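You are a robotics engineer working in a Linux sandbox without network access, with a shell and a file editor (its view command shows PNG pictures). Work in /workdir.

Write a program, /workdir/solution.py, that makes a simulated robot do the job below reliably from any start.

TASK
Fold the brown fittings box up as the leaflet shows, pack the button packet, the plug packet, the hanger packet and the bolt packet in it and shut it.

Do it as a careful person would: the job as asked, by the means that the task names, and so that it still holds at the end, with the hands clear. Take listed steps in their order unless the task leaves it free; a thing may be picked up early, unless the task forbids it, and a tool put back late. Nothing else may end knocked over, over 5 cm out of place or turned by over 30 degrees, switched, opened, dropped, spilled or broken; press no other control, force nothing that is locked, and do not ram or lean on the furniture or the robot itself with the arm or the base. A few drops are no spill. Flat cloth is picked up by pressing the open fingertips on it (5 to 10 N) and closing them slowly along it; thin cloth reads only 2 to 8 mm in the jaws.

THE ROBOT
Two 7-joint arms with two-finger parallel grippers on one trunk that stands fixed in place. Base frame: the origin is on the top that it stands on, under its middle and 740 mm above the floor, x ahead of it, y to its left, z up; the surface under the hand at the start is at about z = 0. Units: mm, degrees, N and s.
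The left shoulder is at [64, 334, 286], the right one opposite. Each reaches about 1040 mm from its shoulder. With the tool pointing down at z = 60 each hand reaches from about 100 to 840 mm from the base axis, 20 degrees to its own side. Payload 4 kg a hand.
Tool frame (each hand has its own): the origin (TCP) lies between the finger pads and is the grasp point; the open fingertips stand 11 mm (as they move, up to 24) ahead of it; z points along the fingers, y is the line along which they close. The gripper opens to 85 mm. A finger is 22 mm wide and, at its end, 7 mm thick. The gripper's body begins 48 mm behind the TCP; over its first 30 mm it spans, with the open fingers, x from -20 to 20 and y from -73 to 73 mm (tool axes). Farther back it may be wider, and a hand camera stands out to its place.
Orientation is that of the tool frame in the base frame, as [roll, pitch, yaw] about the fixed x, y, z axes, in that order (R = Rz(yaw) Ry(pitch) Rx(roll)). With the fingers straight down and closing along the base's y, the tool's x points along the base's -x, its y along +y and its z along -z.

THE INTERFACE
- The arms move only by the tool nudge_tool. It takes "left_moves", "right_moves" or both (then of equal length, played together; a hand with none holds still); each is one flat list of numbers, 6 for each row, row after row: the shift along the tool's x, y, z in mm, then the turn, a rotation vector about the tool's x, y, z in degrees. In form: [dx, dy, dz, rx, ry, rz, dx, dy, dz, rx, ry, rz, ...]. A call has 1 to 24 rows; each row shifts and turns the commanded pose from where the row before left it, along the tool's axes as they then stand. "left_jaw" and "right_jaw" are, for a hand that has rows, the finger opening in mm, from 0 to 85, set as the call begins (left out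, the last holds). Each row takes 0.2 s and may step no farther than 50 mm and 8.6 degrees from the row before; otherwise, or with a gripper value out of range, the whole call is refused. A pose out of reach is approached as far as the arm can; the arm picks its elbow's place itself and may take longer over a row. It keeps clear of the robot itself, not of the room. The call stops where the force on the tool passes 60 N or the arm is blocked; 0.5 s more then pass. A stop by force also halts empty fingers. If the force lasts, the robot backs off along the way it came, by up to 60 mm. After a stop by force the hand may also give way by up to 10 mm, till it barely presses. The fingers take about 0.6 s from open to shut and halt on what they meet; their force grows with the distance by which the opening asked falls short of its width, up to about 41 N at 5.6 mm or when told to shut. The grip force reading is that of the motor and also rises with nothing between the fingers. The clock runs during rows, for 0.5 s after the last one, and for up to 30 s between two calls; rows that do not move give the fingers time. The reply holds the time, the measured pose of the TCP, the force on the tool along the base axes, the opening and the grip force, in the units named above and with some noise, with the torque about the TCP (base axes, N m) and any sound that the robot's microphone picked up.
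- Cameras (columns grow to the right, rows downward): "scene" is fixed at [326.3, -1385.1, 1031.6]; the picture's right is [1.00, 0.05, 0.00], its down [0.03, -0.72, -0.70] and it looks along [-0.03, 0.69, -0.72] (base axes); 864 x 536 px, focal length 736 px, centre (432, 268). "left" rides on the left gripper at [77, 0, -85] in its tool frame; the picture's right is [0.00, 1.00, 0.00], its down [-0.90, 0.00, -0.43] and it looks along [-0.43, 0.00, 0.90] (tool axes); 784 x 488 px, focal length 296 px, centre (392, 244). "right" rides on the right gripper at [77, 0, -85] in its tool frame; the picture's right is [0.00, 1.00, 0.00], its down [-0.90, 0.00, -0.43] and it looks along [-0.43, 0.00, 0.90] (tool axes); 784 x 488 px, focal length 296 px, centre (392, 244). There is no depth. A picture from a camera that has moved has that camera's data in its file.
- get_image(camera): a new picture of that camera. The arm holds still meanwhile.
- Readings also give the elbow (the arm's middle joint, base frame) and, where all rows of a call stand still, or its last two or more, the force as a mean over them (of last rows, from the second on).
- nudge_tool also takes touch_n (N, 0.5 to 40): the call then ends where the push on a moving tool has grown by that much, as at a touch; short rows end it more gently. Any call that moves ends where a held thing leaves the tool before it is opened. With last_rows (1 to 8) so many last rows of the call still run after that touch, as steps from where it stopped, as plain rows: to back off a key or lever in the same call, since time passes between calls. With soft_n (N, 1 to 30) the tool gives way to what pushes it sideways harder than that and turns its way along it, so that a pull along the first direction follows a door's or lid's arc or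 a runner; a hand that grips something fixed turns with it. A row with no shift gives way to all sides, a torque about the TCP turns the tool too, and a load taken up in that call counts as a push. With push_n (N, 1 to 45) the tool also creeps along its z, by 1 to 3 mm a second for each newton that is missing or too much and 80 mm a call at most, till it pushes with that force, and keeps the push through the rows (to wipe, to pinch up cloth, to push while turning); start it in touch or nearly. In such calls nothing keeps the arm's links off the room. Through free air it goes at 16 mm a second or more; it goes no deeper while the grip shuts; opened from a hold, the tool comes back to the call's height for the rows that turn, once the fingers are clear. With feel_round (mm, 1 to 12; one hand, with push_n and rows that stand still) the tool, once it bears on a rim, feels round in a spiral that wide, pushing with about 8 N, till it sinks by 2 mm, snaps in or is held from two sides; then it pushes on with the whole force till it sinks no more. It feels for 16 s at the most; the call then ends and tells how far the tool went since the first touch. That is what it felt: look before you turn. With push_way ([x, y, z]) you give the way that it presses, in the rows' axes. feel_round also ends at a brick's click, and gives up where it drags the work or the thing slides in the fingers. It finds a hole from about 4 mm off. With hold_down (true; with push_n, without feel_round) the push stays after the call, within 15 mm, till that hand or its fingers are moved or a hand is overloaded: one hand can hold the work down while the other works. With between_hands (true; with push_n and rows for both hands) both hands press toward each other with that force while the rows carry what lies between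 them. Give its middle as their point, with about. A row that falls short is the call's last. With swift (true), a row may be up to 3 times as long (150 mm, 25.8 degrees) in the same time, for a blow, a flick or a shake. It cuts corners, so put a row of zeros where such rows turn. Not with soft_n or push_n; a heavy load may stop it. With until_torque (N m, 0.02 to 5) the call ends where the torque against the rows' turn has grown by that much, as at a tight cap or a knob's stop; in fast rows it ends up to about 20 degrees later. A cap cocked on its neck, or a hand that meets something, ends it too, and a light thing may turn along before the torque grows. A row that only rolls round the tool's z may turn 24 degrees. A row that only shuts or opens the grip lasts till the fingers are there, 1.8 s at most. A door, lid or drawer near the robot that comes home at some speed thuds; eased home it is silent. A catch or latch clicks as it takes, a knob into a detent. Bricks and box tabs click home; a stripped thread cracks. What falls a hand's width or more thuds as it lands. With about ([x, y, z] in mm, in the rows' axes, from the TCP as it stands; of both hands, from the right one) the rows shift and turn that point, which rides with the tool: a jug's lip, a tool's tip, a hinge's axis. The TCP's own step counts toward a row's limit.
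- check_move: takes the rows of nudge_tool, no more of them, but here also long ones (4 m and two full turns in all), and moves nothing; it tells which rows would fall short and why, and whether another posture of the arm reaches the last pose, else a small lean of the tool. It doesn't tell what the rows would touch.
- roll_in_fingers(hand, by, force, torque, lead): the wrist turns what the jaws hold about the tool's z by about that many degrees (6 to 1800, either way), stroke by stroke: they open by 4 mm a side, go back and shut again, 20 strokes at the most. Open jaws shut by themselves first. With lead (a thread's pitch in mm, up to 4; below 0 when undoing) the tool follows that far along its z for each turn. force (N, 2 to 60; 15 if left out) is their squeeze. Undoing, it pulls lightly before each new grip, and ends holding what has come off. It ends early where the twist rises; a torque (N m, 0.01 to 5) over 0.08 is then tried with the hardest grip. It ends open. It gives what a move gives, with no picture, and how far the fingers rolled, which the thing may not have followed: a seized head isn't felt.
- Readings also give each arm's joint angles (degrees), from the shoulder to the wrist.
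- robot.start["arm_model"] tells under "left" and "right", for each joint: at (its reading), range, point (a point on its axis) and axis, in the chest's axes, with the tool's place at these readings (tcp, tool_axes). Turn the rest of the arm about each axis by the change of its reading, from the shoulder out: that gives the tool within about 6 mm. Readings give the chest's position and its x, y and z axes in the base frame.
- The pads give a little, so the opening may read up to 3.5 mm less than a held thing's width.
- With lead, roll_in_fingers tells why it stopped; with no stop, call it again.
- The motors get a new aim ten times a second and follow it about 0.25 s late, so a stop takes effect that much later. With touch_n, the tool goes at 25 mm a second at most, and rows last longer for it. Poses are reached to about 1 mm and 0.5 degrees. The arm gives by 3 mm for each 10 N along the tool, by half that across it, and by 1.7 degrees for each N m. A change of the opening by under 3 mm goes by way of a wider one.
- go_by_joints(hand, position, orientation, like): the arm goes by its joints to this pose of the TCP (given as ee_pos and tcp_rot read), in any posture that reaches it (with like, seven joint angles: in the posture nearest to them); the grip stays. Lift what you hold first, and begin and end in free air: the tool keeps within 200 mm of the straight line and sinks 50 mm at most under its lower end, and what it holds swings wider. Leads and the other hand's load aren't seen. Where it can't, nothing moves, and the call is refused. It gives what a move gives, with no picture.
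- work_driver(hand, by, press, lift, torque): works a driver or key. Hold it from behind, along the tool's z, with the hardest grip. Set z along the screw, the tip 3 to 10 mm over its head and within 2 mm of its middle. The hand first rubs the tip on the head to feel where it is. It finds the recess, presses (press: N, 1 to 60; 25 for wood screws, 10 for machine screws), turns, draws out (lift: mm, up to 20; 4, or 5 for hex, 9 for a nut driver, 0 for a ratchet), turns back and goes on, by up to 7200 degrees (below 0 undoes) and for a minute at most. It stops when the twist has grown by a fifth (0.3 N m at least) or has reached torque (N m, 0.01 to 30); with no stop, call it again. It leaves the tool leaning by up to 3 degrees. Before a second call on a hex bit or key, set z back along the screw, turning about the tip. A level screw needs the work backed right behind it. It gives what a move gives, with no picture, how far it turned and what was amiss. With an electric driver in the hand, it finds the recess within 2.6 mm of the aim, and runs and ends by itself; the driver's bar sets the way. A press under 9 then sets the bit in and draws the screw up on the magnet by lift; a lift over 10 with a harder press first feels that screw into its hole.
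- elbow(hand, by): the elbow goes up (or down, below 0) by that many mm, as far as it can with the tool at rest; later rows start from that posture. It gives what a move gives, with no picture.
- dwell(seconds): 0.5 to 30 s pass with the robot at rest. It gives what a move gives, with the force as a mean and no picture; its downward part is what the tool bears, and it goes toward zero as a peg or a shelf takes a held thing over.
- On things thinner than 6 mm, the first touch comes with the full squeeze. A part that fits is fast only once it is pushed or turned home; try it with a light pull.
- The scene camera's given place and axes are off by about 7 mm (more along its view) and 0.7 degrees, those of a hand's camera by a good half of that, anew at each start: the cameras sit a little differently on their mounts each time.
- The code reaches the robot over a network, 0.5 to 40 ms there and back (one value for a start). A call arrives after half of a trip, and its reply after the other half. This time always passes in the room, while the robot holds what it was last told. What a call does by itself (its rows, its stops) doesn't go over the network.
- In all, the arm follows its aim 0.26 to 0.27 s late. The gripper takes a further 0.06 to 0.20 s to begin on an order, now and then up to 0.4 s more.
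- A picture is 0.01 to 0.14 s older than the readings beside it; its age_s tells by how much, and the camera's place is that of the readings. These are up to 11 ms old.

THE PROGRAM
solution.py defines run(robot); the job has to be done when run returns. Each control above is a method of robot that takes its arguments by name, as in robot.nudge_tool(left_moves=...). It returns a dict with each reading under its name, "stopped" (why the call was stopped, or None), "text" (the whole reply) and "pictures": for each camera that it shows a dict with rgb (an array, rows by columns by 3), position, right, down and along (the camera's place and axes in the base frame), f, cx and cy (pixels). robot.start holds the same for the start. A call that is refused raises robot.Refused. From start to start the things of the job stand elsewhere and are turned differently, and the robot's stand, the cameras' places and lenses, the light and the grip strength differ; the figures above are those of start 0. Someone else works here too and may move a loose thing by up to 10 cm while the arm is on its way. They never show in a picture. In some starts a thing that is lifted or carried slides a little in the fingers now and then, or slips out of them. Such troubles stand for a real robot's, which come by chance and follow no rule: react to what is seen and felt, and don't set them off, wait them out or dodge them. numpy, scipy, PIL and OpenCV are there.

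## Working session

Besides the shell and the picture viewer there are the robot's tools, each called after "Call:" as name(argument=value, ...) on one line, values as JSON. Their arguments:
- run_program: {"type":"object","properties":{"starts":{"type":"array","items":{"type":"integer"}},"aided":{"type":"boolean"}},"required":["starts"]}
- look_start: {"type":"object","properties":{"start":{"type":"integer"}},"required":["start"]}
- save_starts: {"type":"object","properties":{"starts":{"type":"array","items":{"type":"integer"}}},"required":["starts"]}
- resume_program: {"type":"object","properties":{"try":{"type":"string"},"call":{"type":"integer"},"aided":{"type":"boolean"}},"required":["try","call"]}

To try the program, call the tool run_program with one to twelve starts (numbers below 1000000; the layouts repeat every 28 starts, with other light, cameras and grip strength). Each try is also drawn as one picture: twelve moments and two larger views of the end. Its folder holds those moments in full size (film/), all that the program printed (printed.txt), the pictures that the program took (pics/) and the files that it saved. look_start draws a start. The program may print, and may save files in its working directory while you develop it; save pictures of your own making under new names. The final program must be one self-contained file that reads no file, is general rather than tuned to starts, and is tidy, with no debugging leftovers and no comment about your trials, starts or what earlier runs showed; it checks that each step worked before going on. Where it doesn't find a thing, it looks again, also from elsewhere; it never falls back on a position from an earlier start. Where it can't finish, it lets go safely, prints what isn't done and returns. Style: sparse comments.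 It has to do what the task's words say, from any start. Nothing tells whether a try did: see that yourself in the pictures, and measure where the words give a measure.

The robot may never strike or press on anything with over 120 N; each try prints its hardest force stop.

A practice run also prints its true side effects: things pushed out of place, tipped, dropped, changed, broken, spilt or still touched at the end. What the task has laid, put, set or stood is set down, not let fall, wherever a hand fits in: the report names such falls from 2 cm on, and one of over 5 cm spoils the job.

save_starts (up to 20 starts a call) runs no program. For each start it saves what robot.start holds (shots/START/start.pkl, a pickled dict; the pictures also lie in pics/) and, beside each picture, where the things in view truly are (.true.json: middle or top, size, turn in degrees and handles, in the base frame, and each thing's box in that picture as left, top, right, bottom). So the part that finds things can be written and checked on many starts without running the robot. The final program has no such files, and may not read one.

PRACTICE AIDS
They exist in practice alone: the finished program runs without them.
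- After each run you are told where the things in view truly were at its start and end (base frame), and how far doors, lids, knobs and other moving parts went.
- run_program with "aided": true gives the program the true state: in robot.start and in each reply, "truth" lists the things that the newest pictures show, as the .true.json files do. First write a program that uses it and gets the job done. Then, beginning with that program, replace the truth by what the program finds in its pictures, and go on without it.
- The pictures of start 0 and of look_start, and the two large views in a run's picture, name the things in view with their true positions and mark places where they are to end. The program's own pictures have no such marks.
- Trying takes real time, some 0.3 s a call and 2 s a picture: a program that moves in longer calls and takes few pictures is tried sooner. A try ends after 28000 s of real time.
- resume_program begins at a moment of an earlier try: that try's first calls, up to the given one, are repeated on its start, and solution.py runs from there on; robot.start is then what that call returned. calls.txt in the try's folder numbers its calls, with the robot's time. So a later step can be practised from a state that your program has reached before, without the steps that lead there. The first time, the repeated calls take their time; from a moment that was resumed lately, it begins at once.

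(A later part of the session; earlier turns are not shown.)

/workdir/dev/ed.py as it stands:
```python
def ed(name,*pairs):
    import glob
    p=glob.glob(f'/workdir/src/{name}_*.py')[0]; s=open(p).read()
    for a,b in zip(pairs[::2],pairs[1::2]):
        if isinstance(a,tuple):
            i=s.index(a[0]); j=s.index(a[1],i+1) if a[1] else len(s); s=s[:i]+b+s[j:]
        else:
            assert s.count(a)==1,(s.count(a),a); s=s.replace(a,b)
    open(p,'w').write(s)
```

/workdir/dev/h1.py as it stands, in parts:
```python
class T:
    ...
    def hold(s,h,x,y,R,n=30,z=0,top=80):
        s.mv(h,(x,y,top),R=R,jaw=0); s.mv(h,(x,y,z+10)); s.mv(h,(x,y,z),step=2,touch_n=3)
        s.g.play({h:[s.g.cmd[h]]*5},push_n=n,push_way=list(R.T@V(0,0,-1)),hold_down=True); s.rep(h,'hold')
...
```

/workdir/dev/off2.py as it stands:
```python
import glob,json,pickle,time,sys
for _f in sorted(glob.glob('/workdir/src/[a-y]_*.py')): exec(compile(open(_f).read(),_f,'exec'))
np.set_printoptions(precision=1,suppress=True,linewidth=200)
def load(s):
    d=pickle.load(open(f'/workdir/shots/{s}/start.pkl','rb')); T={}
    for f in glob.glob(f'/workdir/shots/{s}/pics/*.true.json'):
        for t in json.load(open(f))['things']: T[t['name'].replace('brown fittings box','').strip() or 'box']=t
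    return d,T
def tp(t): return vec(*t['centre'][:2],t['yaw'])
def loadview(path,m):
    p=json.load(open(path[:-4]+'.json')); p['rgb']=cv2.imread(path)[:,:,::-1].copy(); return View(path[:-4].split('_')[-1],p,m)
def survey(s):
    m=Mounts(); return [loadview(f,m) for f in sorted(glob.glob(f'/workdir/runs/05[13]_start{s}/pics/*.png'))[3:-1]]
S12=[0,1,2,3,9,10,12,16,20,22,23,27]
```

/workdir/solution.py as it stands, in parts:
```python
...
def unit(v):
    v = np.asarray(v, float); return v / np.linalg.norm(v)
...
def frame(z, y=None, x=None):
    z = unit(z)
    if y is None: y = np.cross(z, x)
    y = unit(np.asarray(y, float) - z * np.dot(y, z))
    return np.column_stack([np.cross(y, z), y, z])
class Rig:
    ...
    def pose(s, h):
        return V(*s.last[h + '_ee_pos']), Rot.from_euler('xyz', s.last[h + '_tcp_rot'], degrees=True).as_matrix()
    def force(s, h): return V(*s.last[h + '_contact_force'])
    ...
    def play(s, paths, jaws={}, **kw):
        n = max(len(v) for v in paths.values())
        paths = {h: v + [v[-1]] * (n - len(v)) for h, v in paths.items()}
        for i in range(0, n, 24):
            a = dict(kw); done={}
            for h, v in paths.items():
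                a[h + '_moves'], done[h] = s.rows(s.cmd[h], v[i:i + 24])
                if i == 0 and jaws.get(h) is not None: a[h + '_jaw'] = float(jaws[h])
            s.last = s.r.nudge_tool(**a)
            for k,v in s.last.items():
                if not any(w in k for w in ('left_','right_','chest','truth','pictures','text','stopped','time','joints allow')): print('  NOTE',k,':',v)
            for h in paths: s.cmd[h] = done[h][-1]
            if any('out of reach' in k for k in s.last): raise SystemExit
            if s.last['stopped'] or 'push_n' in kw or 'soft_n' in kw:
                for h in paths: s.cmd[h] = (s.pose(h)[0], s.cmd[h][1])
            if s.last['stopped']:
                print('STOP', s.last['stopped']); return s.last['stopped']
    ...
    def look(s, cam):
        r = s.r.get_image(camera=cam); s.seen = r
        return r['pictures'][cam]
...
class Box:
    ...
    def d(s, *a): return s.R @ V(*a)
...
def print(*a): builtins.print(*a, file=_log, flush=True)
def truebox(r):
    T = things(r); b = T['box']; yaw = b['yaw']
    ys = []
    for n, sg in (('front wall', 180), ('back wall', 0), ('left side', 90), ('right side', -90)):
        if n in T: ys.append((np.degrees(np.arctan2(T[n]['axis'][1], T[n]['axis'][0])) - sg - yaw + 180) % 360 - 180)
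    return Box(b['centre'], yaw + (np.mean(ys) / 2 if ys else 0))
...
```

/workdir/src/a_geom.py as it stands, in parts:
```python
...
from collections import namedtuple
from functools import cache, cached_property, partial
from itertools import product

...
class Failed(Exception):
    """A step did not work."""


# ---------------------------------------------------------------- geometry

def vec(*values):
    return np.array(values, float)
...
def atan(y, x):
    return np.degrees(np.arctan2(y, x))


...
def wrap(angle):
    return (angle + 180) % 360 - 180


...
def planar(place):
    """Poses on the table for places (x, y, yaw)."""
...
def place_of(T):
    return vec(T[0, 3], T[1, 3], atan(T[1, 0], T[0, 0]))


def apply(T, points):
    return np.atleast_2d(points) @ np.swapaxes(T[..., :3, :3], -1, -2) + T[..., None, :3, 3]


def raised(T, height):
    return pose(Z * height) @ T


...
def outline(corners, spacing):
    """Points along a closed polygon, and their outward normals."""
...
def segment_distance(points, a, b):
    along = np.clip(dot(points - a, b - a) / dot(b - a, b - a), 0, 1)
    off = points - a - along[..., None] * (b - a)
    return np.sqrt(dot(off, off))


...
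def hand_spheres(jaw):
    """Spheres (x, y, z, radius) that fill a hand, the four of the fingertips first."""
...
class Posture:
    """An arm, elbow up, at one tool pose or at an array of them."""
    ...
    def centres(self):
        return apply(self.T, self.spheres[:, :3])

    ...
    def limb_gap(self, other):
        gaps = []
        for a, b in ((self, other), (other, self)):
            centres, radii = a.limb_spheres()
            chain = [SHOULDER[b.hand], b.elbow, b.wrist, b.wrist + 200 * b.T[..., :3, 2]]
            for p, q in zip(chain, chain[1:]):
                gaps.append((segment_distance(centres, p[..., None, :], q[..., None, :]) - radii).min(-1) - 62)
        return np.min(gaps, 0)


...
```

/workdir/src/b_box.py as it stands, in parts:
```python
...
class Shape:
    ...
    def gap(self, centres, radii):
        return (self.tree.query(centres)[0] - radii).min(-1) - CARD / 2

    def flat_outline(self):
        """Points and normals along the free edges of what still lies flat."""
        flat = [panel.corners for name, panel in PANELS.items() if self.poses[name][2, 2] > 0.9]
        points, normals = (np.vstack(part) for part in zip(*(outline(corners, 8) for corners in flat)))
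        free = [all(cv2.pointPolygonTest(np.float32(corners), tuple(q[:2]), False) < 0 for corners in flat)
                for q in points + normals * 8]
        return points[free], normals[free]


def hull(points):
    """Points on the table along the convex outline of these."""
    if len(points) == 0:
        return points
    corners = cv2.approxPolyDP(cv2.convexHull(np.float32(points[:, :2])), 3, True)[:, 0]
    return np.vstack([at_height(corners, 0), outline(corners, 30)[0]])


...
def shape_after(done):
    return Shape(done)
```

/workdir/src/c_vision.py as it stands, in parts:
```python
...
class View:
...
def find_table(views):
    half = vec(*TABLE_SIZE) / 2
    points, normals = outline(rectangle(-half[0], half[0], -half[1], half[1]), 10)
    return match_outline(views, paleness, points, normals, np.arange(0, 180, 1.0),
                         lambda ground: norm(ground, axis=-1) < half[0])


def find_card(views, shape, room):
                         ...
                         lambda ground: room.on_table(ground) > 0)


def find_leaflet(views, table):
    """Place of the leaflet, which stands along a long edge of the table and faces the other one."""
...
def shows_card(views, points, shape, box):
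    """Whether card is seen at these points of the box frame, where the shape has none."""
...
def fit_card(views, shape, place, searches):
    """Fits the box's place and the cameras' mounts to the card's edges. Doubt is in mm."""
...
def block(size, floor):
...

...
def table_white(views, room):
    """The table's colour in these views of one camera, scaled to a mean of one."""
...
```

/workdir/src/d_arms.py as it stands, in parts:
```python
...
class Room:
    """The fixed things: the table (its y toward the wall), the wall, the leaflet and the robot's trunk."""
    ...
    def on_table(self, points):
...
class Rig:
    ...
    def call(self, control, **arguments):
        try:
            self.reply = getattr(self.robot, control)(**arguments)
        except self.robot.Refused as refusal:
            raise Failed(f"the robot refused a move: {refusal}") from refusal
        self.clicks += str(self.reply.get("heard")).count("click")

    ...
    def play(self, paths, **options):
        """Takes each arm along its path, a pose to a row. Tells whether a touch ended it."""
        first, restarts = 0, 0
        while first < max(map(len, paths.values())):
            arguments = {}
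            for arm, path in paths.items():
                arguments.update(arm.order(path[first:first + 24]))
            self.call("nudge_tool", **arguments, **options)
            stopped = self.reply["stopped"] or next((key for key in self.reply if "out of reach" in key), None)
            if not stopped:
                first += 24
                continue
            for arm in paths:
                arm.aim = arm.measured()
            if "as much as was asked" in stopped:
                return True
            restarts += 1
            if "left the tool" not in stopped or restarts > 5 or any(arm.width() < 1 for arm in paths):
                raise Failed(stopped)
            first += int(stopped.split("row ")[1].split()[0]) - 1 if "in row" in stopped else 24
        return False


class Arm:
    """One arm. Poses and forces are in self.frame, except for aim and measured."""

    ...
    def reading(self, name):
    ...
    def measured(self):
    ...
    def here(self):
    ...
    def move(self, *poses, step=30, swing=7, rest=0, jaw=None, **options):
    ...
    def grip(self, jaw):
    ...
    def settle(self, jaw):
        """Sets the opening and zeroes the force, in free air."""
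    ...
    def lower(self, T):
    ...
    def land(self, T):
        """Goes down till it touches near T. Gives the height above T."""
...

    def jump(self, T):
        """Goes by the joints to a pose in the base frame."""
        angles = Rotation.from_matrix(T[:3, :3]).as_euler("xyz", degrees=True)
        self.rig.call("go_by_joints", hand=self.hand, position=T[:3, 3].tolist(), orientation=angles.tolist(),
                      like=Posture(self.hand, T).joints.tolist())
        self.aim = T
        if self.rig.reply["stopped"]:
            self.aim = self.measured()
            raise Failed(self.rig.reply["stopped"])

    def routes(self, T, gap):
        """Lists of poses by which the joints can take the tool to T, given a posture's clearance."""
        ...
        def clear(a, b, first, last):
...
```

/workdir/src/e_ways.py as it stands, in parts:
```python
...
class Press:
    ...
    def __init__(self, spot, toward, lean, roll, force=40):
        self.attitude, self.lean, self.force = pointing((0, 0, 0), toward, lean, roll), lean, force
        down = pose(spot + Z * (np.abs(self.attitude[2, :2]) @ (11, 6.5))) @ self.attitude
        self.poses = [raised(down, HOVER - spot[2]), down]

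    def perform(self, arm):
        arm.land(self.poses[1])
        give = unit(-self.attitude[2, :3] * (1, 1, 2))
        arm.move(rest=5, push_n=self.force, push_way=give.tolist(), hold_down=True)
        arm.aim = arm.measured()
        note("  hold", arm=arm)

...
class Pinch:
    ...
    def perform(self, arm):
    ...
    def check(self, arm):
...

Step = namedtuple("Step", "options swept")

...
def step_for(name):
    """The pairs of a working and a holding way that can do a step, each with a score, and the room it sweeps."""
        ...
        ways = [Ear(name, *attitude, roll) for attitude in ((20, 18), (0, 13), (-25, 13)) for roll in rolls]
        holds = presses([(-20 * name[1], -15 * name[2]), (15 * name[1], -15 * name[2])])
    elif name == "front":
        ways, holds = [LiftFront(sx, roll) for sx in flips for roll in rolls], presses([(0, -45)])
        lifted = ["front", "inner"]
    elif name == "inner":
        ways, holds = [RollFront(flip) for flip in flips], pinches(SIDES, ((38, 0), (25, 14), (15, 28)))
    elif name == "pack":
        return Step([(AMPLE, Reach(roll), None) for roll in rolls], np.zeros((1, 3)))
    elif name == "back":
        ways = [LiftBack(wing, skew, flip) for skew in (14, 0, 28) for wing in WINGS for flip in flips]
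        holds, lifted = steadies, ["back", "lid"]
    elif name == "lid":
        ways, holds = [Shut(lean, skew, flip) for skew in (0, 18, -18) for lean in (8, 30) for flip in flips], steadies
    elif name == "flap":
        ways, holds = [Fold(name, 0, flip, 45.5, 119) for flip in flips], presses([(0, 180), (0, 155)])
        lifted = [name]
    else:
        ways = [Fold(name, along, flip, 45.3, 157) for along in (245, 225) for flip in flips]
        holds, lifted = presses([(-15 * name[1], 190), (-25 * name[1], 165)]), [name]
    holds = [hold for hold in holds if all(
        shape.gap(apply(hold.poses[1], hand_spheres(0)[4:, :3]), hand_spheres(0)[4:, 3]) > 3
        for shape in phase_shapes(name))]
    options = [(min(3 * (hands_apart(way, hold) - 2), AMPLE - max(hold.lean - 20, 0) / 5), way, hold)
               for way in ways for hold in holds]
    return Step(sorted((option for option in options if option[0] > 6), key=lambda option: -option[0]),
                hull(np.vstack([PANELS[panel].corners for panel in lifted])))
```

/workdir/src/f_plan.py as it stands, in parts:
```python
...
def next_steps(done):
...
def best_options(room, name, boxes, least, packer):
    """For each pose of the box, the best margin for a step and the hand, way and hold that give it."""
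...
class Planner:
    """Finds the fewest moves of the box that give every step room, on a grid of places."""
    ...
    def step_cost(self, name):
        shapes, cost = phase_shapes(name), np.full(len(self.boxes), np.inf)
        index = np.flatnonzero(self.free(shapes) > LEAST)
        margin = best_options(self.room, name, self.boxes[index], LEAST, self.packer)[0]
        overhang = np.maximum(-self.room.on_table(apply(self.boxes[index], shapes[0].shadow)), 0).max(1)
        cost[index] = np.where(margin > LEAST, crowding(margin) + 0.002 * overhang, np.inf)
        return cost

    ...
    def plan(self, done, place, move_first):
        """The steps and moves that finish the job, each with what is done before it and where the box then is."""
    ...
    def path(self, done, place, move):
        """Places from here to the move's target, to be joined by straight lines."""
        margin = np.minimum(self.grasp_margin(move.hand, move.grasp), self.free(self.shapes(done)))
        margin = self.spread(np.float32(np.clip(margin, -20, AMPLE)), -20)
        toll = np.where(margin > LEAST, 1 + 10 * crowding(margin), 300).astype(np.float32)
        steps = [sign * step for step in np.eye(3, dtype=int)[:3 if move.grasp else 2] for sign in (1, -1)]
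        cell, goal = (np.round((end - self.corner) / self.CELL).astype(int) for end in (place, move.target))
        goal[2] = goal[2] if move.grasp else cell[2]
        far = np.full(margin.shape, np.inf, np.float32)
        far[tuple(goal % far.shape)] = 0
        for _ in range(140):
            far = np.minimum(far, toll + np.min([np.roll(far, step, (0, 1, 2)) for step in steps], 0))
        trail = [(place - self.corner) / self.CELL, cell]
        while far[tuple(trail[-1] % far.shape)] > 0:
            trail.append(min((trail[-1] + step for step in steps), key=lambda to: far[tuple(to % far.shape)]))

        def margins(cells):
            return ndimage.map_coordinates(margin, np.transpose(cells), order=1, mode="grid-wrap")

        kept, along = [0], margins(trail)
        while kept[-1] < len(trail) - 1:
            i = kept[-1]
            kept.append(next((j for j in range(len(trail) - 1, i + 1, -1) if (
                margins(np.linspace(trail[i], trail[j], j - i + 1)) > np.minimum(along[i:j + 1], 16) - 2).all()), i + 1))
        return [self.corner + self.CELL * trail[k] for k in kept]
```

```bash
cd /workdir && cat > src/g_job.py <<'E'
# ---------------------------------------------------------------- the job

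Grasp = namedtuple("Grasp", "score hand jaw width poses")


class Job:
    def __init__(self, robot):
        self.rig = Rig(robot)
        self.arms = {hand: Arm(self.rig, hand) for hand in HANDS}
        self.done, self.packets, self.holding = frozenset(), {}, {}
        self.room = self.place = self.planner = None

    @property
    def shape(self):
        return shape_after(self.done)

    # -------- looking

    def survey(self):
        """Looks all round from above the furniture, and finds the table, the leaflet, the blank and the packets."""
        spots, views = {}, [View(*item, self.rig.mounts) for item in self.rig.reply["pictures"].items()]
        for hand, arm in self.arms.items():
            T, foot = arm.measured(), SHOULDER[hand] * (1, 1, 0)
            out = vec(min(T[0, 3], 310), T[1, 3], 0) - foot
            spots[hand] = foot + unit(out) * np.clip(norm(out), 250, 450) + Z * 420, atan(out[1], out[0])
            arm.move(raised(T, 350 - T[2, 3]), pose(spots[hand][0], T[:3, :3]), step=45)
        for rolls in ((-135, -45, 45, 135), (165, 90, 0, -90)):
            for roll in rolls:
                for hand, arm in self.arms.items():
                    arm.jump(pointing(*spots[hand], roll=roll))
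                views += self.rig.look(*HANDS)
            views += self.rig.look("scene")
            table_score, table = find_table(views)
            leaflet_score, leaflet, table = find_leaflet(views, table)
            note("room", table_score, table, leaflet_score, leaflet)
            if table_score > 0.1 and leaflet_score > 0.45:
                break
        else:
            raise Failed("the table and the leaflet weren't both found")
        self.room = Room(table, leaflet)
        for camera in CAMERAS:
            self.rig.mounts.white[camera] = table_white([view for view in views if view.camera == camera], self.room)
        fit = self.find_box(views[3:])
        self.rig.mounts.offsets, self.rig.mounts.certainty = fit.offsets, fit.certainty
        for name in PACKETS:
            self.find_packet(name, views[3:])

    def lookouts(self, *spots):
        """Views of these spots from one side after another."""
        for toward, spot in product((0, 90, 270, 180, 45, 315), spots):
            tip = vec(spot[0] + 110 * cos(toward), spot[1] + 110 * sin(toward), 220)
            options = [(self.room.margin(hand, T[None], [np.eye(4)], 85)[0], hand, T) for hand in HANDS
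                       for T in (pointing(tip, toward, lean) for lean in (0, 15, -15))]
            margin, hand, T = max(options, key=lambda option: min(option[0], 30))
            if margin > 10:
                self.travel(self.arms[hand], T)
                yield self.rig.look(hand, "scene")

    def find_box(self, views):
        """Finds the box wherever it is now."""
        spots = [self.room.table if self.place is None else self.place]
        for more in chain([[]], self.lookouts(*spots)):
            views = views + more
            guesses = [self.place, find_card(views, self.shape, self.room)[1]]
            fits = [fit_card(views, self.shape, guess, (25, 12, 6, 3)) for guess in guesses if guess is not None]
            fit = max(fits, key=lambda fit: fit.share, default=None)
            note("find_box", [(f.place, f.doubt, f.share) for f in fits], fit=fit)
            if fit and fit.share > 0.4 and fit.doubt < 1.5:
                self.place = fit.place
                return fit
        raise Failed("the box wasn't found")

    def check_box(self, *cameras):
        """Corrects the box's place, which must be about right."""
        views = self.rig.look(*cameras)
        fit = fit_card(views, self.shape, self.place, (12, 6, 3))
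        note("check_box", fit.place - self.place, fit=fit, job=self, views=views)
        if fit.share < 0.35 or norm((fit.place - self.place) * (1, 1, 3)) > 14:
            raise Failed("the box isn't where it was")
        self.place = fit.place
        return views

    def find_packet(self, name, views, *spots):
        spots += (*(sighting.place for sighting in self.packets.values()), self.place)
        for more in chain([views], self.lookouts(*spots)):
            sighting = min((find_packet(view, name, self.room) for view in more), key=lambda found: found.error)
            note("packet", name, sighting)
            if sighting.error < 6:
                self.packets[name] = sighting
                return
        raise Failed(f"the {name} packet wasn't found")

    # -------- getting about

    def travel(self, arm, T, make_room=True):
        other, into_box = self.arms[OTHER[arm.hand]], inv(planar((0, 0, 0) if self.place is None else self.place))

        def gap(posture):
            height = (posture.centres[..., 2] - posture.radii).min(-1) - 62
            return np.min([height, self.room.gap(posture), posture.gap(other.posture()),
                           self.shape.gap(apply(into_box, posture.centres), posture.radii)], 0)

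        make_room = make_room and other.hand not in self.holding
        if not make_room or Posture(arm.hand, T, 85).gap(other.posture()) > 10:
            for refused in range(5):
                route = next(islice(arm.routes(T, gap), refused, None), None)
                if route is None:
                    break
                with suppress(Refused):
                    for via in route:
                        arm.jump(via)
                    return
                note("refused", arm.hand, len(route))
        if not make_room:
            raise Failed(f"the {arm.hand} arm found no way")
        self.rest(other)
        self.travel(arm, T, False)

    def rest(self, arm):
        """Folds an arm away, as far from the other as the room allows."""
        turns = np.arange(100, -61, -20) * MIRROR[arm.hand]
        turns = np.r_[turns[:4], vec(130, 160) * MIRROR[arm.hand], turns[4:]]
        poses = np.array([pointing(SHOULDER[arm.hand] + vec(290 * cos(a), 290 * sin(a), 120), a) for a in turns])
        margins = np.minimum(self.room.margin(arm.hand, poses, [np.eye(4)], 85), 12)
        self.travel(arm, poses[margins.argmax()], False)

    def keep_apart(self, arm, poses):
        other = self.arms[OTHER[arm.hand]]
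        if Posture(arm.hand, np.array(poses), 85).gap(other.posture()).min() < 50:
            self.rest(other)

    def hover(self, arm, frame, way):
        arm.grip(min(arm.jaw, way.jaw))
        self.travel(arm, frame @ way.poses[0])
        arm.frame = frame
        arm.settle(way.jaw)

    def approach(self, arm, way):
        """Brings a hand to where a way begins, checking the box's place from there."""
        self.hover(arm, planar(self.place), way)
        self.check_box(arm.hand, *self.holding, "scene")
        arm.frame = planar(self.place)
        arm.move(way.poses[0])

    def take_hold(self, arm, hold):
        self.keep_apart(arm, planar(self.place) @ np.array(hold.poses))
        self.approach(arm, hold)
        self.holding[arm.hand] = hold
        hold.perform(arm)

    def release(self, arm):
        self.holding.pop(arm.hand).release(arm)

    def let_go(self):
        """Takes both hands up and off the work."""
        for arm in sorted(self.arms.values(), key=lambda arm: arm.hand in self.holding):
            with suppress(Failed):
                arm.frame, T = np.eye(4), arm.measured()
                if arm.jaw < arm.width() - 1:
                    arm.grip(min(arm.width() + 16, 85))
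                if T[2, 3] < HOVER + 15:
                    arm.move(raised(arm.aim, HOVER + 30 - T[2, 3]), step=10)
        self.holding.clear()

    # -------- moving the box

    def carry(self, move):
        arm, grasp = self.arms[move.hand], move.grasp
        self.keep_apart(arm, planar(self.planner.path(self.done, self.place, move)) @ grasp.poses[1])
        self.take_hold(arm, grasp)
        path = self.planner.path(self.done, self.place, move)
        turned = np.cumsum(np.abs(np.diff(path[:, 2]))) // 30
        for part in np.unique(turned):
            places = path[1:][turned == part]
            arm.move(*inv(arm.frame) @ planar(places) @ grasp.poses[1])
            self.place, arm.frame = places[-1], planar(places[-1])
            note("  carried", self.place, arm.reading("joint angles"), arm=arm)
            grasp.check(arm)
            arm.raise_elbow()
        self.release(arm)

    def drag(self, move):
        """Draws the flat blank along under the fingertips, which slip on it by about a third."""
        for _ in range(14):
            path = self.planner.path(self.done, self.place, move) * (1, 1, 0)
            if norm(path[-1] - path[0]) < 6:
                return
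            shift = next(end - path[0] for k, end in reversed(list(enumerate(path))) if k == 1 or (
                norm(end - path[0]) < 130 and segment_distance(path[:k], path[0], end).max() < 6))
            frames = planar(self.place + np.outer((-0.24, 0.5, 1.24), shift))
            margin, hand, press = max(
                ((self.room.margin(hand, frames, press.poses, 0).min(), hand, press)
                 for press, hand in product(DRAGS, HANDS)), key=lambda it: min(it[0], 25) - it[2].lean / 8)
            if margin <= 0:
                raise Failed("no hand can reach to drag the blank")
            arm = self.arms[hand]
            self.keep_apart(arm, frames @ press.poses[1])
            self.hover(arm, frames[0], press)
            press.drag(arm, 1.48 * shift @ frames[0, :3, :3])
            self.place = self.place + shift
            note("dragged", hand, press.lean, shift, self.place)
            self.find_box(self.rig.look(hand, "scene"))

    # -------- the packets

    def packet_grasp(self, name, hands, skews, rolls):
        place, size = self.packets[name][1:]
        others = [apply(planar(other.place), outline(block(other.size, 0)[[0, 2, 6, 4], :2], 6)[0] + Z * other.size[2])
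                  for key, other in self.packets.items() if key != name]
        tree, best = cKDTree(np.vstack(others + [-Z * 1000])), Grasp(0, *[None] * 4)
        for hand, skew, roll, spare in product(hands, skews, rolls, (26, 12)):
            width = size[0 if roll % 180 else 1]
            jaw = min(width + spare, 85)
            T = pointing(Z * max(6, 3 + 11 * abs(sin(skew))), roll, skew, jaw=width)
            posture, poses = Posture(hand, planar(place) @ T, jaw), [raised(T, HOVER), T]
            near = min((tree.query(posture.centres)[0] - posture.radii).min(),
                       self.shape.gap(apply(inv(planar(self.place)), posture.centres), posture.radii))
            score = min(self.room.margin(hand, planar([place]), poses, jaw)[0], 3 * (near + 3),
                        AMPLE - abs(skew) / 10 - (26 - jaw + width) / 3)
            if score > best.score:
                best = Grasp(score, hand, jaw, width, poses)
        return best

    def packing_grasp(self, name):
        return self.packet_grasp(name, [self.planner.packer], (0,), (0, 180))

    def any_grasp(self, name):
        return self.packet_grasp(name, (self.planner.packer, OTHER[self.planner.packer]),
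                                 (0, 14, -14, 28, -28, 42, -42), (0, 180, 90, 270))

    def aim_at_packet(self, name, choose):
        """Hovers over a packet till it is seen to lie where the hand will close."""
        for _ in range(4):
            grasp, expected = choose(name), self.packets[name]
            if not grasp.hand:
                raise Failed(f"there is no room to grip the {name} packet")
            arm = self.arms[grasp.hand]
            self.keep_apart(arm, planar(expected.place) @ np.array(grasp.poses))
            self.hover(arm, planar(expected.place), grasp)
            self.find_packet(name, self.rig.look(arm.hand), expected.place)
            off = self.packets[name].place - expected.place
            off[2] = wrap(2 * off[2]) / 2
            if norm(off) < 9 and norm(arm.measured()[:3, 3] - (arm.frame @ grasp.poses[0])[:3, 3]) < 9:
                arm.frame = planar(expected.place + off)
                return arm, grasp
        raise Failed(f"the {name} packet wasn't seen clearly")

    def shift_packet(self, name, arm, grasp, target, into_box=False):
        """Picks a packet up and sets it down with its frame at target."""
        def held():
            return abs(arm.width() - grasp.width) < 8

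        def set_down():
            with suppress(Failed):
                arm.land(grasp.poses[1])
            note("  put", name, arm=arm)
            kept = held()
            arm.grip(min(grasp.width + 10, 85))
            arm.move(raised(arm.here(), 40), grasp.poses[0])
            return kept

        arm.move(raised(grasp.poses[1], 70))
        arm.lower(grasp.poses[1])
        arm.grip(0)
        note("  picked", name, arm=arm)
        if not held():
            raise Failed(f"the {name} packet isn't between the fingers")
        try:
            arm.move(grasp.poses[0], step=20)
            self.travel(arm, target @ grasp.poses[0])
            if into_box and held():
                target = inv(planar(self.place)) @ target
                self.check_box(arm.hand, "scene")
                target = planar(self.place) @ target
        except Failed:
            if held():
                self.travel(arm, arm.frame @ grasp.poses[0])
                set_down()
            raise
        arm.frame = target
        arm.move(grasp.poses[0])
        if not (held() and set_down()):
            raise Failed(f"the {name} packet slipped")
        self.packets[name] = self.packets[name]._replace(place=place_of(target))

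    def swept_gap(self, actions):
        """Gives a function for the distance of points from the table area that the actions need."""
        free, corner, cell = np.ones((500, 560), np.uint8), vec(-1000, -1400), 5
        for done, place, action in actions:
            points, places = shape_after(done).shadow, [place]
            if isinstance(action, Move):
                places = self.planner.path(done, place, action)
            else:
                points = np.vstack([points, step_for(action).trodden])
            for spots in apply(planar(places), points):
                cv2.fillConvexPoly(free, cv2.convexHull(np.int32((spots[:, 1::-1] - corner[::-1]) / cell + 0.5)), 0)
        distance = ndimage.distance_transform_edt(free) * cell
        return lambda points: distance[tuple(np.int32((points[:, :2] - corner) / cell + 0.5).T)]

    def park(self, name, gap):
        """Sets a packet down out of the way, where the packing hand can reach it."""
        arm, grasp = self.aim_at_packet(name, self.any_grasp)
        places = vec(*product(range(-300, 900, 20), range(-1000, 1001, 20), range(0, 360, 60)))
        places = places[(self.room.on_table(places) > 60) & (gap(places) > 35)]
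        frames, upright = planar(places), [pointing(Z * z) for z in (6, HOVER)]
        apart = [norm((places - other.place)[:, :2], axis=1) - 85 for key, other in self.packets.items() if key != name]
        scores = np.min([self.room.margin(arm.hand, frames, grasp.poses, 85), gap(places) - 55, *apart,
                         self.room.margin(self.planner.packer, frames, upright, 85) - 8], 0)
        best = (np.minimum(scores, 40) - 0.03 * norm((places - self.packets[name].place)[:, :2], axis=1)).argmax()
        note("park", name, grasp.hand, grasp.score, places[best], scores[best])
        if scores[best] <= 0:
            raise Failed(f"there is no free spot for the {name} packet")
        self.keep_apart(arm, frames[best] @ np.array(grasp.poses))
        self.shift_packet(name, arm, grasp, frames[best])

    def in_box(self, name):
        corners = apply(inv(planar(self.place)) @ planar(self.packets[name].place), block(self.packets[name].size, 0))
        return (np.abs(corners[:, :2]) < (SIDE_X + 5, END_Y + 2)).all()

    def clear_way(self, actions, needed):
        if not self.packets:
            return
        gap = self.swept_gap(actions)
        waiting = [name for name, (_, place, size) in self.packets.items()
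                   if gap(apply(planar(place), block(size, 0))).min() < needed or not self.packing_grasp(name).hand]
        while waiting:
            waiting.sort(key=lambda name: self.any_grasp(name).score)
            self.park(waiting.pop(), gap)

    def pack(self):
        while self.packets:
            name = max(self.packets, key=lambda name: self.packing_grasp(name).score)
            arm, grasp = self.aim_at_packet(name, self.packing_grasp)
            slots = raised(planar(self.place) @ planar([(*SLOTS[name], yaw) for yaw in (0, 180)]), CARD)
            slot = slots[self.room.margin(arm.hand, slots, grasp.poses, 48).argmax()]
            self.keep_apart(arm, slot @ np.array(grasp.poses))
            self.shift_packet(name, arm, grasp, slot, into_box=True)
            del self.packets[name]
        views = next(self.lookouts(self.place))
        for name in PACKETS:
            self.find_packet(name, views)
            if self.in_box(name):
                del self.packets[name]
        if self.packets:
            raise Failed("not all packets are in the box")

    # -------- the steps

    def fold(self, name, hand, way, hold):
        arm, other = self.arms[hand], self.arms[OTHER[hand]]
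        self.take_hold(other, hold)
        self.approach(arm, way)
        way.perform(arm, *((other, hold) if name == "lid" else ()))
        self.release(other)
        before, after = self.shape, shape_after(self.done | {name})
        if name not in ("front", "back") and shows_card(self.rig.look(hand, "scene"), before.points_on(name), after,
                                                        planar(self.place)):
            raise Failed("the panel is still seen where it was")

    def follow(self, actions):
        """Carries a plan out. Tells whether it had to stop at a step that has no room where the box now is."""
        self.clear_way(actions, 25)
        for _, _, action in actions:
            note("==", action if not isinstance(action, Move) else (action.hand, action.target), job=self)
            self.clear_way([(self.done, self.place, action)], 8)
            if isinstance(action, Move):
                (self.carry if action.grasp else self.drag)(action)
                continue
            choice = best_options(self.room, action, planar([self.place]), 1, self.planner.packer)[1][0]
            if not choice:
                return True
            if action == "pack":
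                self.pack()
            else:
                self.fold(action, *choice)
            self.done |= {action}
        return False

    def finish(self):
        self.survey()
        middle = np.mean([sighting.place for sighting in self.packets.values()], 0)
        self.planner = Planner(self.room, self.place, "left" if middle[1] > 0 else "right")
        cramped = lost = False
        for _ in range(16):
            try:
                if lost:
                    self.find_box(self.rig.look(*CAMERAS))
                    views = self.rig.look(*CAMERAS)
                    for name in self.packets:
                        self.find_packet(name, views, self.packets[name].place)
                cramped, lost = self.follow(self.planner.plan(self.done, self.place, cramped)), False
            except Failed as failure:
                print(f"Trying again: {failure}")
                note("FAILED", failure, trace=True)
                self.let_go()
                cramped, lost = False, True
            if not next_steps(self.done):
                return
        raise Failed("too many tries failed")


def run(robot):
    job = Job(robot)
    note("start", job=job)
    try:
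        job.finish()
    except Failed as failure:
        left = [name for name in sum(PHASES, []) if name not in job.done]
        print(f"Not finished: {failure}. Steps not done: {left}")
    finally:
        job.let_go()
E
python3 - <<'E'
exec(open('/workdir/dev/ed.py').read())
ed('a','from itertools import product','from itertools import chain, islice, product','from functools','from contextlib import suppress\nfrom functools',
'''    """A step did not work."""
''','''    """A step did not work."""


class Refused(Failed):
    """The robot would not make a move."""
''',
'''            chain = [SHOULDER[b.hand], b.elbow, b.wrist, b.wrist + 200 * b.T[..., :3, 2]]
            for p, q in zip(chain, chain[1:]):''','''            knots = [SHOULDER[b.hand], b.elbow, b.wrist, b.wrist + 200 * b.T[..., :3, 2]]
            for p, q in zip(knots, knots[1:]):''')
ed('b','self.tree.query(centres)[0]','self.tree.query(centres, distance_upper_bound=90)[0]',
'    def flat_outline(self):','''    def points_on(self, name):
        points = outline(PANELS[name].corners, 8)[0]
        return apply(self.poses[name], np.vstack([points * k + points.mean(0) * (1 - k) for k in (0.3, 0.55, 0.8)]))

    def flat_outline(self):''')
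ed('d','raise Failed(f"the robot refused','raise Refused(f"the robot refused',
'    def jump(self, T):','''    def raise_elbow(self):
        sunk = self.posture().elbow[2] - self.reading("elbow")[2]
        if sunk > 5:
            self.rig.call("elbow", hand=self.hand, by=float(sunk + 20))
            note("  elbow", sunk, self.reading("joint angles"))

    def jump(self, T):''')
ed('e','''        give = unit(-self.attitude[2, :3] * (1, 1, 2))
        arm.move(rest=5, push_n=self.force, push_way=give.tolist(), hold_down=True)''','''        arm.move(rest=5, push_n=self.force, push_way=self.give, hold_down=True)''',
'''        self.poses = [raised(down, HOVER - spot[2]), down]
''','''        self.poses = [raised(down, HOVER - spot[2]), down]
        # The arm is twice as soft along the tool as across it, so this way gives a push straight down.
        self.give = unit(-self.attitude[2, :3] * (1, 1, 2)).tolist()
''',
'''        arm.aim = arm.measured()
        arm.move(self.poses[0])
''','''        arm.aim = arm.measured()
        arm.move(raised(arm.here(), max(self.poses[0][2, 3] - arm.here()[2, 3], 0)))

    def drag(self, arm, shift):
        arm.land(self.poses[1])
        arm.move(rest=4, push_n=8, push_way=self.give)
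        arm.aim = arm.measured()
        arm.move(pose(shift) @ arm.here(), step=6, push_n=8, push_way=(-self.attitude[2, :3]).tolist())
        note("  drag", arm=arm)
        arm.aim = arm.measured()
        self.release(arm)
''',
'"options swept")','"options swept trodden")','np.zeros((1, 3)))','*np.zeros((2, 1, 3)))',
('    return Step(sorted(',None),'''    tips = np.vstack([apply(T, hand_spheres(way.jaw)[:4, :3]) for way in ways for T in way.poses])
    return Step(sorted((option for option in options if option[0] > 6), key=lambda option: -option[0]),
                hull(np.vstack([PANELS[panel].corners for panel in lifted])), tips[tips[:, 2] < 50])


''')
ed('f','0.002 * overhang','0.001 * overhang',
'''"""Places from here to the move's target, to be joined by straight lines."""''','''"""Places from here to the move's target, close together."""''',
'''        return [self.corner + self.CELL * trail[k] for k in kept]''','''        legs = [np.linspace(trail[i], trail[j], 2 + int(norm((trail[j] - trail[i]) * (1.3, 1.3, 3))))[1:]
                for i, j in zip(kept, kept[1:])]
        return self.corner + self.CELL * np.vstack(trail[:1] + legs)''')
E
cat > dev/tail.py <<'E'


# ======== development only
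import pickle as _pk, time as _time, traceback as _tb, os as _os
np.set_printoptions(precision=1, suppress=True, linewidth=250)
_log = open('log.txt', 'w'); _S = dict(job=None, calls=0, truth={}, pics=0)
def _things(r):
    t = r.get('truth') or []
    return {x['name'].replace('brown fittings box', '').strip() or 'box': x for x in (t['things'] if isinstance(t, dict) else t)}
def _trueplace(T):
    b = T['box']; ys = [wrap(atan(T[n]['axis'][1], T[n]['axis'][0]) - sg - b['yaw']) for n, sg in (('front wall', 180), ('back wall', 0), ('left side', 90), ('right side', -90)) if n in T]
    return vec(*b['centre'][:2], b['yaw'] + (np.mean(ys) / 2 if ys else 0))
def _f(v):
    if isinstance(v, (float, np.floating)): return '%.2f' % v if abs(v) < 3 else '%.1f' % v
    if isinstance(v, np.ndarray): return '[' + ' '.join('%.0f' % a if abs(a) > 9.9 else '%.1f' % a for a in v.ravel()) + ']'
    if isinstance(v, (tuple, list)): return '(' + ' '.join(map(_f, v)) + ')'
    return str(v)
def note(*a, arm=None, fit=None, job=None, views=None, trace=False):
    if job: _S['job'] = job
    job = _S['job']; T = _S['truth']; out = [_f(v) for v in a]; g = lambda v: ' '.join('%.0f' % x for x in v)
    if arm:
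        H = arm.here(); out += ['| tip', g(H[:3, 3] + H[:3, 2] * 24), 'e', g((arm.measured() - arm.aim)[:3, 3] @ arm.frame[:3, :3]), 'F', g(arm.force()), 'w', str(arm.width())]
        now = {''.join(w[0] for w in n.split()): round(t['now']) for n, t in sorted(T.items()) if 'now' in t}; old = _S.setdefault('ang', {})
        out += [f'{k}={v}' for k, v in now.items() if abs(v - old.get(k, 0)) > 1]; old.update({k: v for k, v in now.items() if abs(v - old.get(k, 0)) > 1})
        if 'box' in T: out += ['box', _f(place_of(inv(arm.frame) @ planar(_trueplace(T))))] + (['tilt%.0f' % T['box']['tilt']] if T['box']['tilt'] > 1 else [])
    if fit:
        out += ['doubt %.2f share %.2f' % (fit.doubt, fit.share), 'pic%d' % _S['pics']]
        if 'box' in T: out += ['ERR', _f(place_of(inv(planar(_trueplace(T))) @ planar(fit.place)))]
    if a[0] == '==' or trace: out += ['call', str(_S['calls']), 't', str(job.rig.reply['time']), 'cpu %.0f' % _time.process_time()]
    if a[0] == '==':
        m = job.rig.mounts
        _pk.dump(dict(done=job.done, packets={k: tuple(v) for k, v in job.packets.items()}, room=(job.room.table, job.room.leaflet), place=job.place, mounts=m.__dict__, clicks=job.rig.clicks, grid=(job.planner.corner, job.planner.packer), arms={h: (x.aim, x.jaw) for h, x in job.arms.items()}), open('state%d.pkl' % _S['calls'], 'wb'))
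    if fit: _S.setdefault('fits', []).append((_S['pics'], job.done, job.place, tuple(fit[:3]), _trueplace(T) if 'box' in T else None)); _pk.dump(_S['fits'], open('fits.pkl', 'wb'))
    if trace: out += [' < '.join(f'{f.name}' for f in _tb.extract_tb(a[1].__traceback__)[::-1][:4])]
    print(*out, file=_log, flush=True)
    if trace:
        _S['fails'] = _S.get('fails', 0) + 1
        if _S['fails'] >= MAXFAIL: raise SystemExit
    if a[0] == '==' and UNTIL in job.done: raise SystemExit
class _Spy:
    def __init__(s, r): s._r = r; s.start = r.start; s.Refused = r.Refused; _S['truth'] = _things(r.start)
    def __getattr__(s, n):
        def f(**k):
            try: r = getattr(s._r, n)(**k)
            except s._r.Refused as e: print('REFUSED', n, str(e)[:200], file=_log, flush=True); raise
            _S['calls'] += 1; _S['pics'] += n == 'get_image'; _S['truth'] = _things(r)
            if r.get('heard'): print('HEARD', r['heard'], file=_log, flush=True)
            if r.get('stopped') and 'was asked' not in r['stopped'] and 'left the tool' not in r['stopped']: print('STOP', _S['calls'], r['stopped'][:150], file=_log, flush=True)
            for key in r:
                if 'out of reach' in key: print('SHORT', _S['calls'], r[key], file=_log, flush=True)
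            return r
        return f
_run = run
def run(robot):
    if STATE:
        st = _pk.loads(STATE)
        def survey(job):
            job.done, job.place, job.room = st['done'], st['place'], Room(*st['room']); job.packets = {k: Sighting(*v) for k, v in st['packets'].items()}
            job.rig.mounts.__dict__.update(st['mounts']); job.rig.clicks = st['clicks']
            for h, (aim, jaw) in st['arms'].items(): x = job.arms[h]; x.aim, x.jaw, x.ordered_jaw = aim, jaw, jaw
            job.planner = Planner(job.room, *st['grid'])
        Job.survey = survey; _S['calls'] = CALL0
    try: _run(_Spy(robot))
    except SystemExit: pass
    except Exception: print(_tb.format_exc(), file=_log, flush=True)
    print('END t', _S['job'].rig.reply['time'], 'cpu %.0f' % _time.process_time(), file=_log, flush=True)
E
cat > build <<'E'
#!/usr/bin/env python3
# build [final] [until=name] [fails=n] [state=RUN:CALL]
import sys,glob,re
a=dict((x.split('=')+[1])[:2] for x in sys.argv[1:])
s=''.join(open(f).read() for f in sorted(glob.glob('/workdir/src/[a-y]_*.py')))
if 'final' in a: s=''.join(l for l in s.splitlines(True) if not l.lstrip().startswith('note('))
else:
    st,c=None,0
    if 'state' in a:
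        r,c=a['state'].split(':'); st=open(glob.glob(f'/workdir/runs/{r}/state{c}.pkl')[0],'rb').read()
    s+=f"\n\nUNTIL={a.get('until')!r}; MAXFAIL={a.get('fails',4)}; CALL0={c}; STATE={st!r}\n"+open('/workdir/dev/tail.py').read()
compile(s,'s','exec'); open('/workdir/solution.py','w').write(s); print(len(s.splitlines()),'lines')
E
chmod +x build
python3 - <<'E'
exec(open('/workdir/dev/ed.py').read())
ed('g','''        middle = np.mean([sighting.place for sighting in self.packets.values()], 0)
        self.planner = Planner(self.room, self.place, "left" if middle[1] > 0 else "right")
''','','''            self.find_packet(name, views[3:])
''','''            self.find_packet(name, views[3:])
        middle = np.mean([sighting.place for sighting in self.packets.values()], 0)
        self.planner = Planner(self.room, self.place, "left" if middle[1] > 0 else "right")
''')
E
echo "def note(*a,**k): pass" >> dev/off2.py
./build fails=3; python3 -m pyflakes solution.py 2>&1 | head
```

```text
1941 lines
python3.13: No module named pyflakes
```

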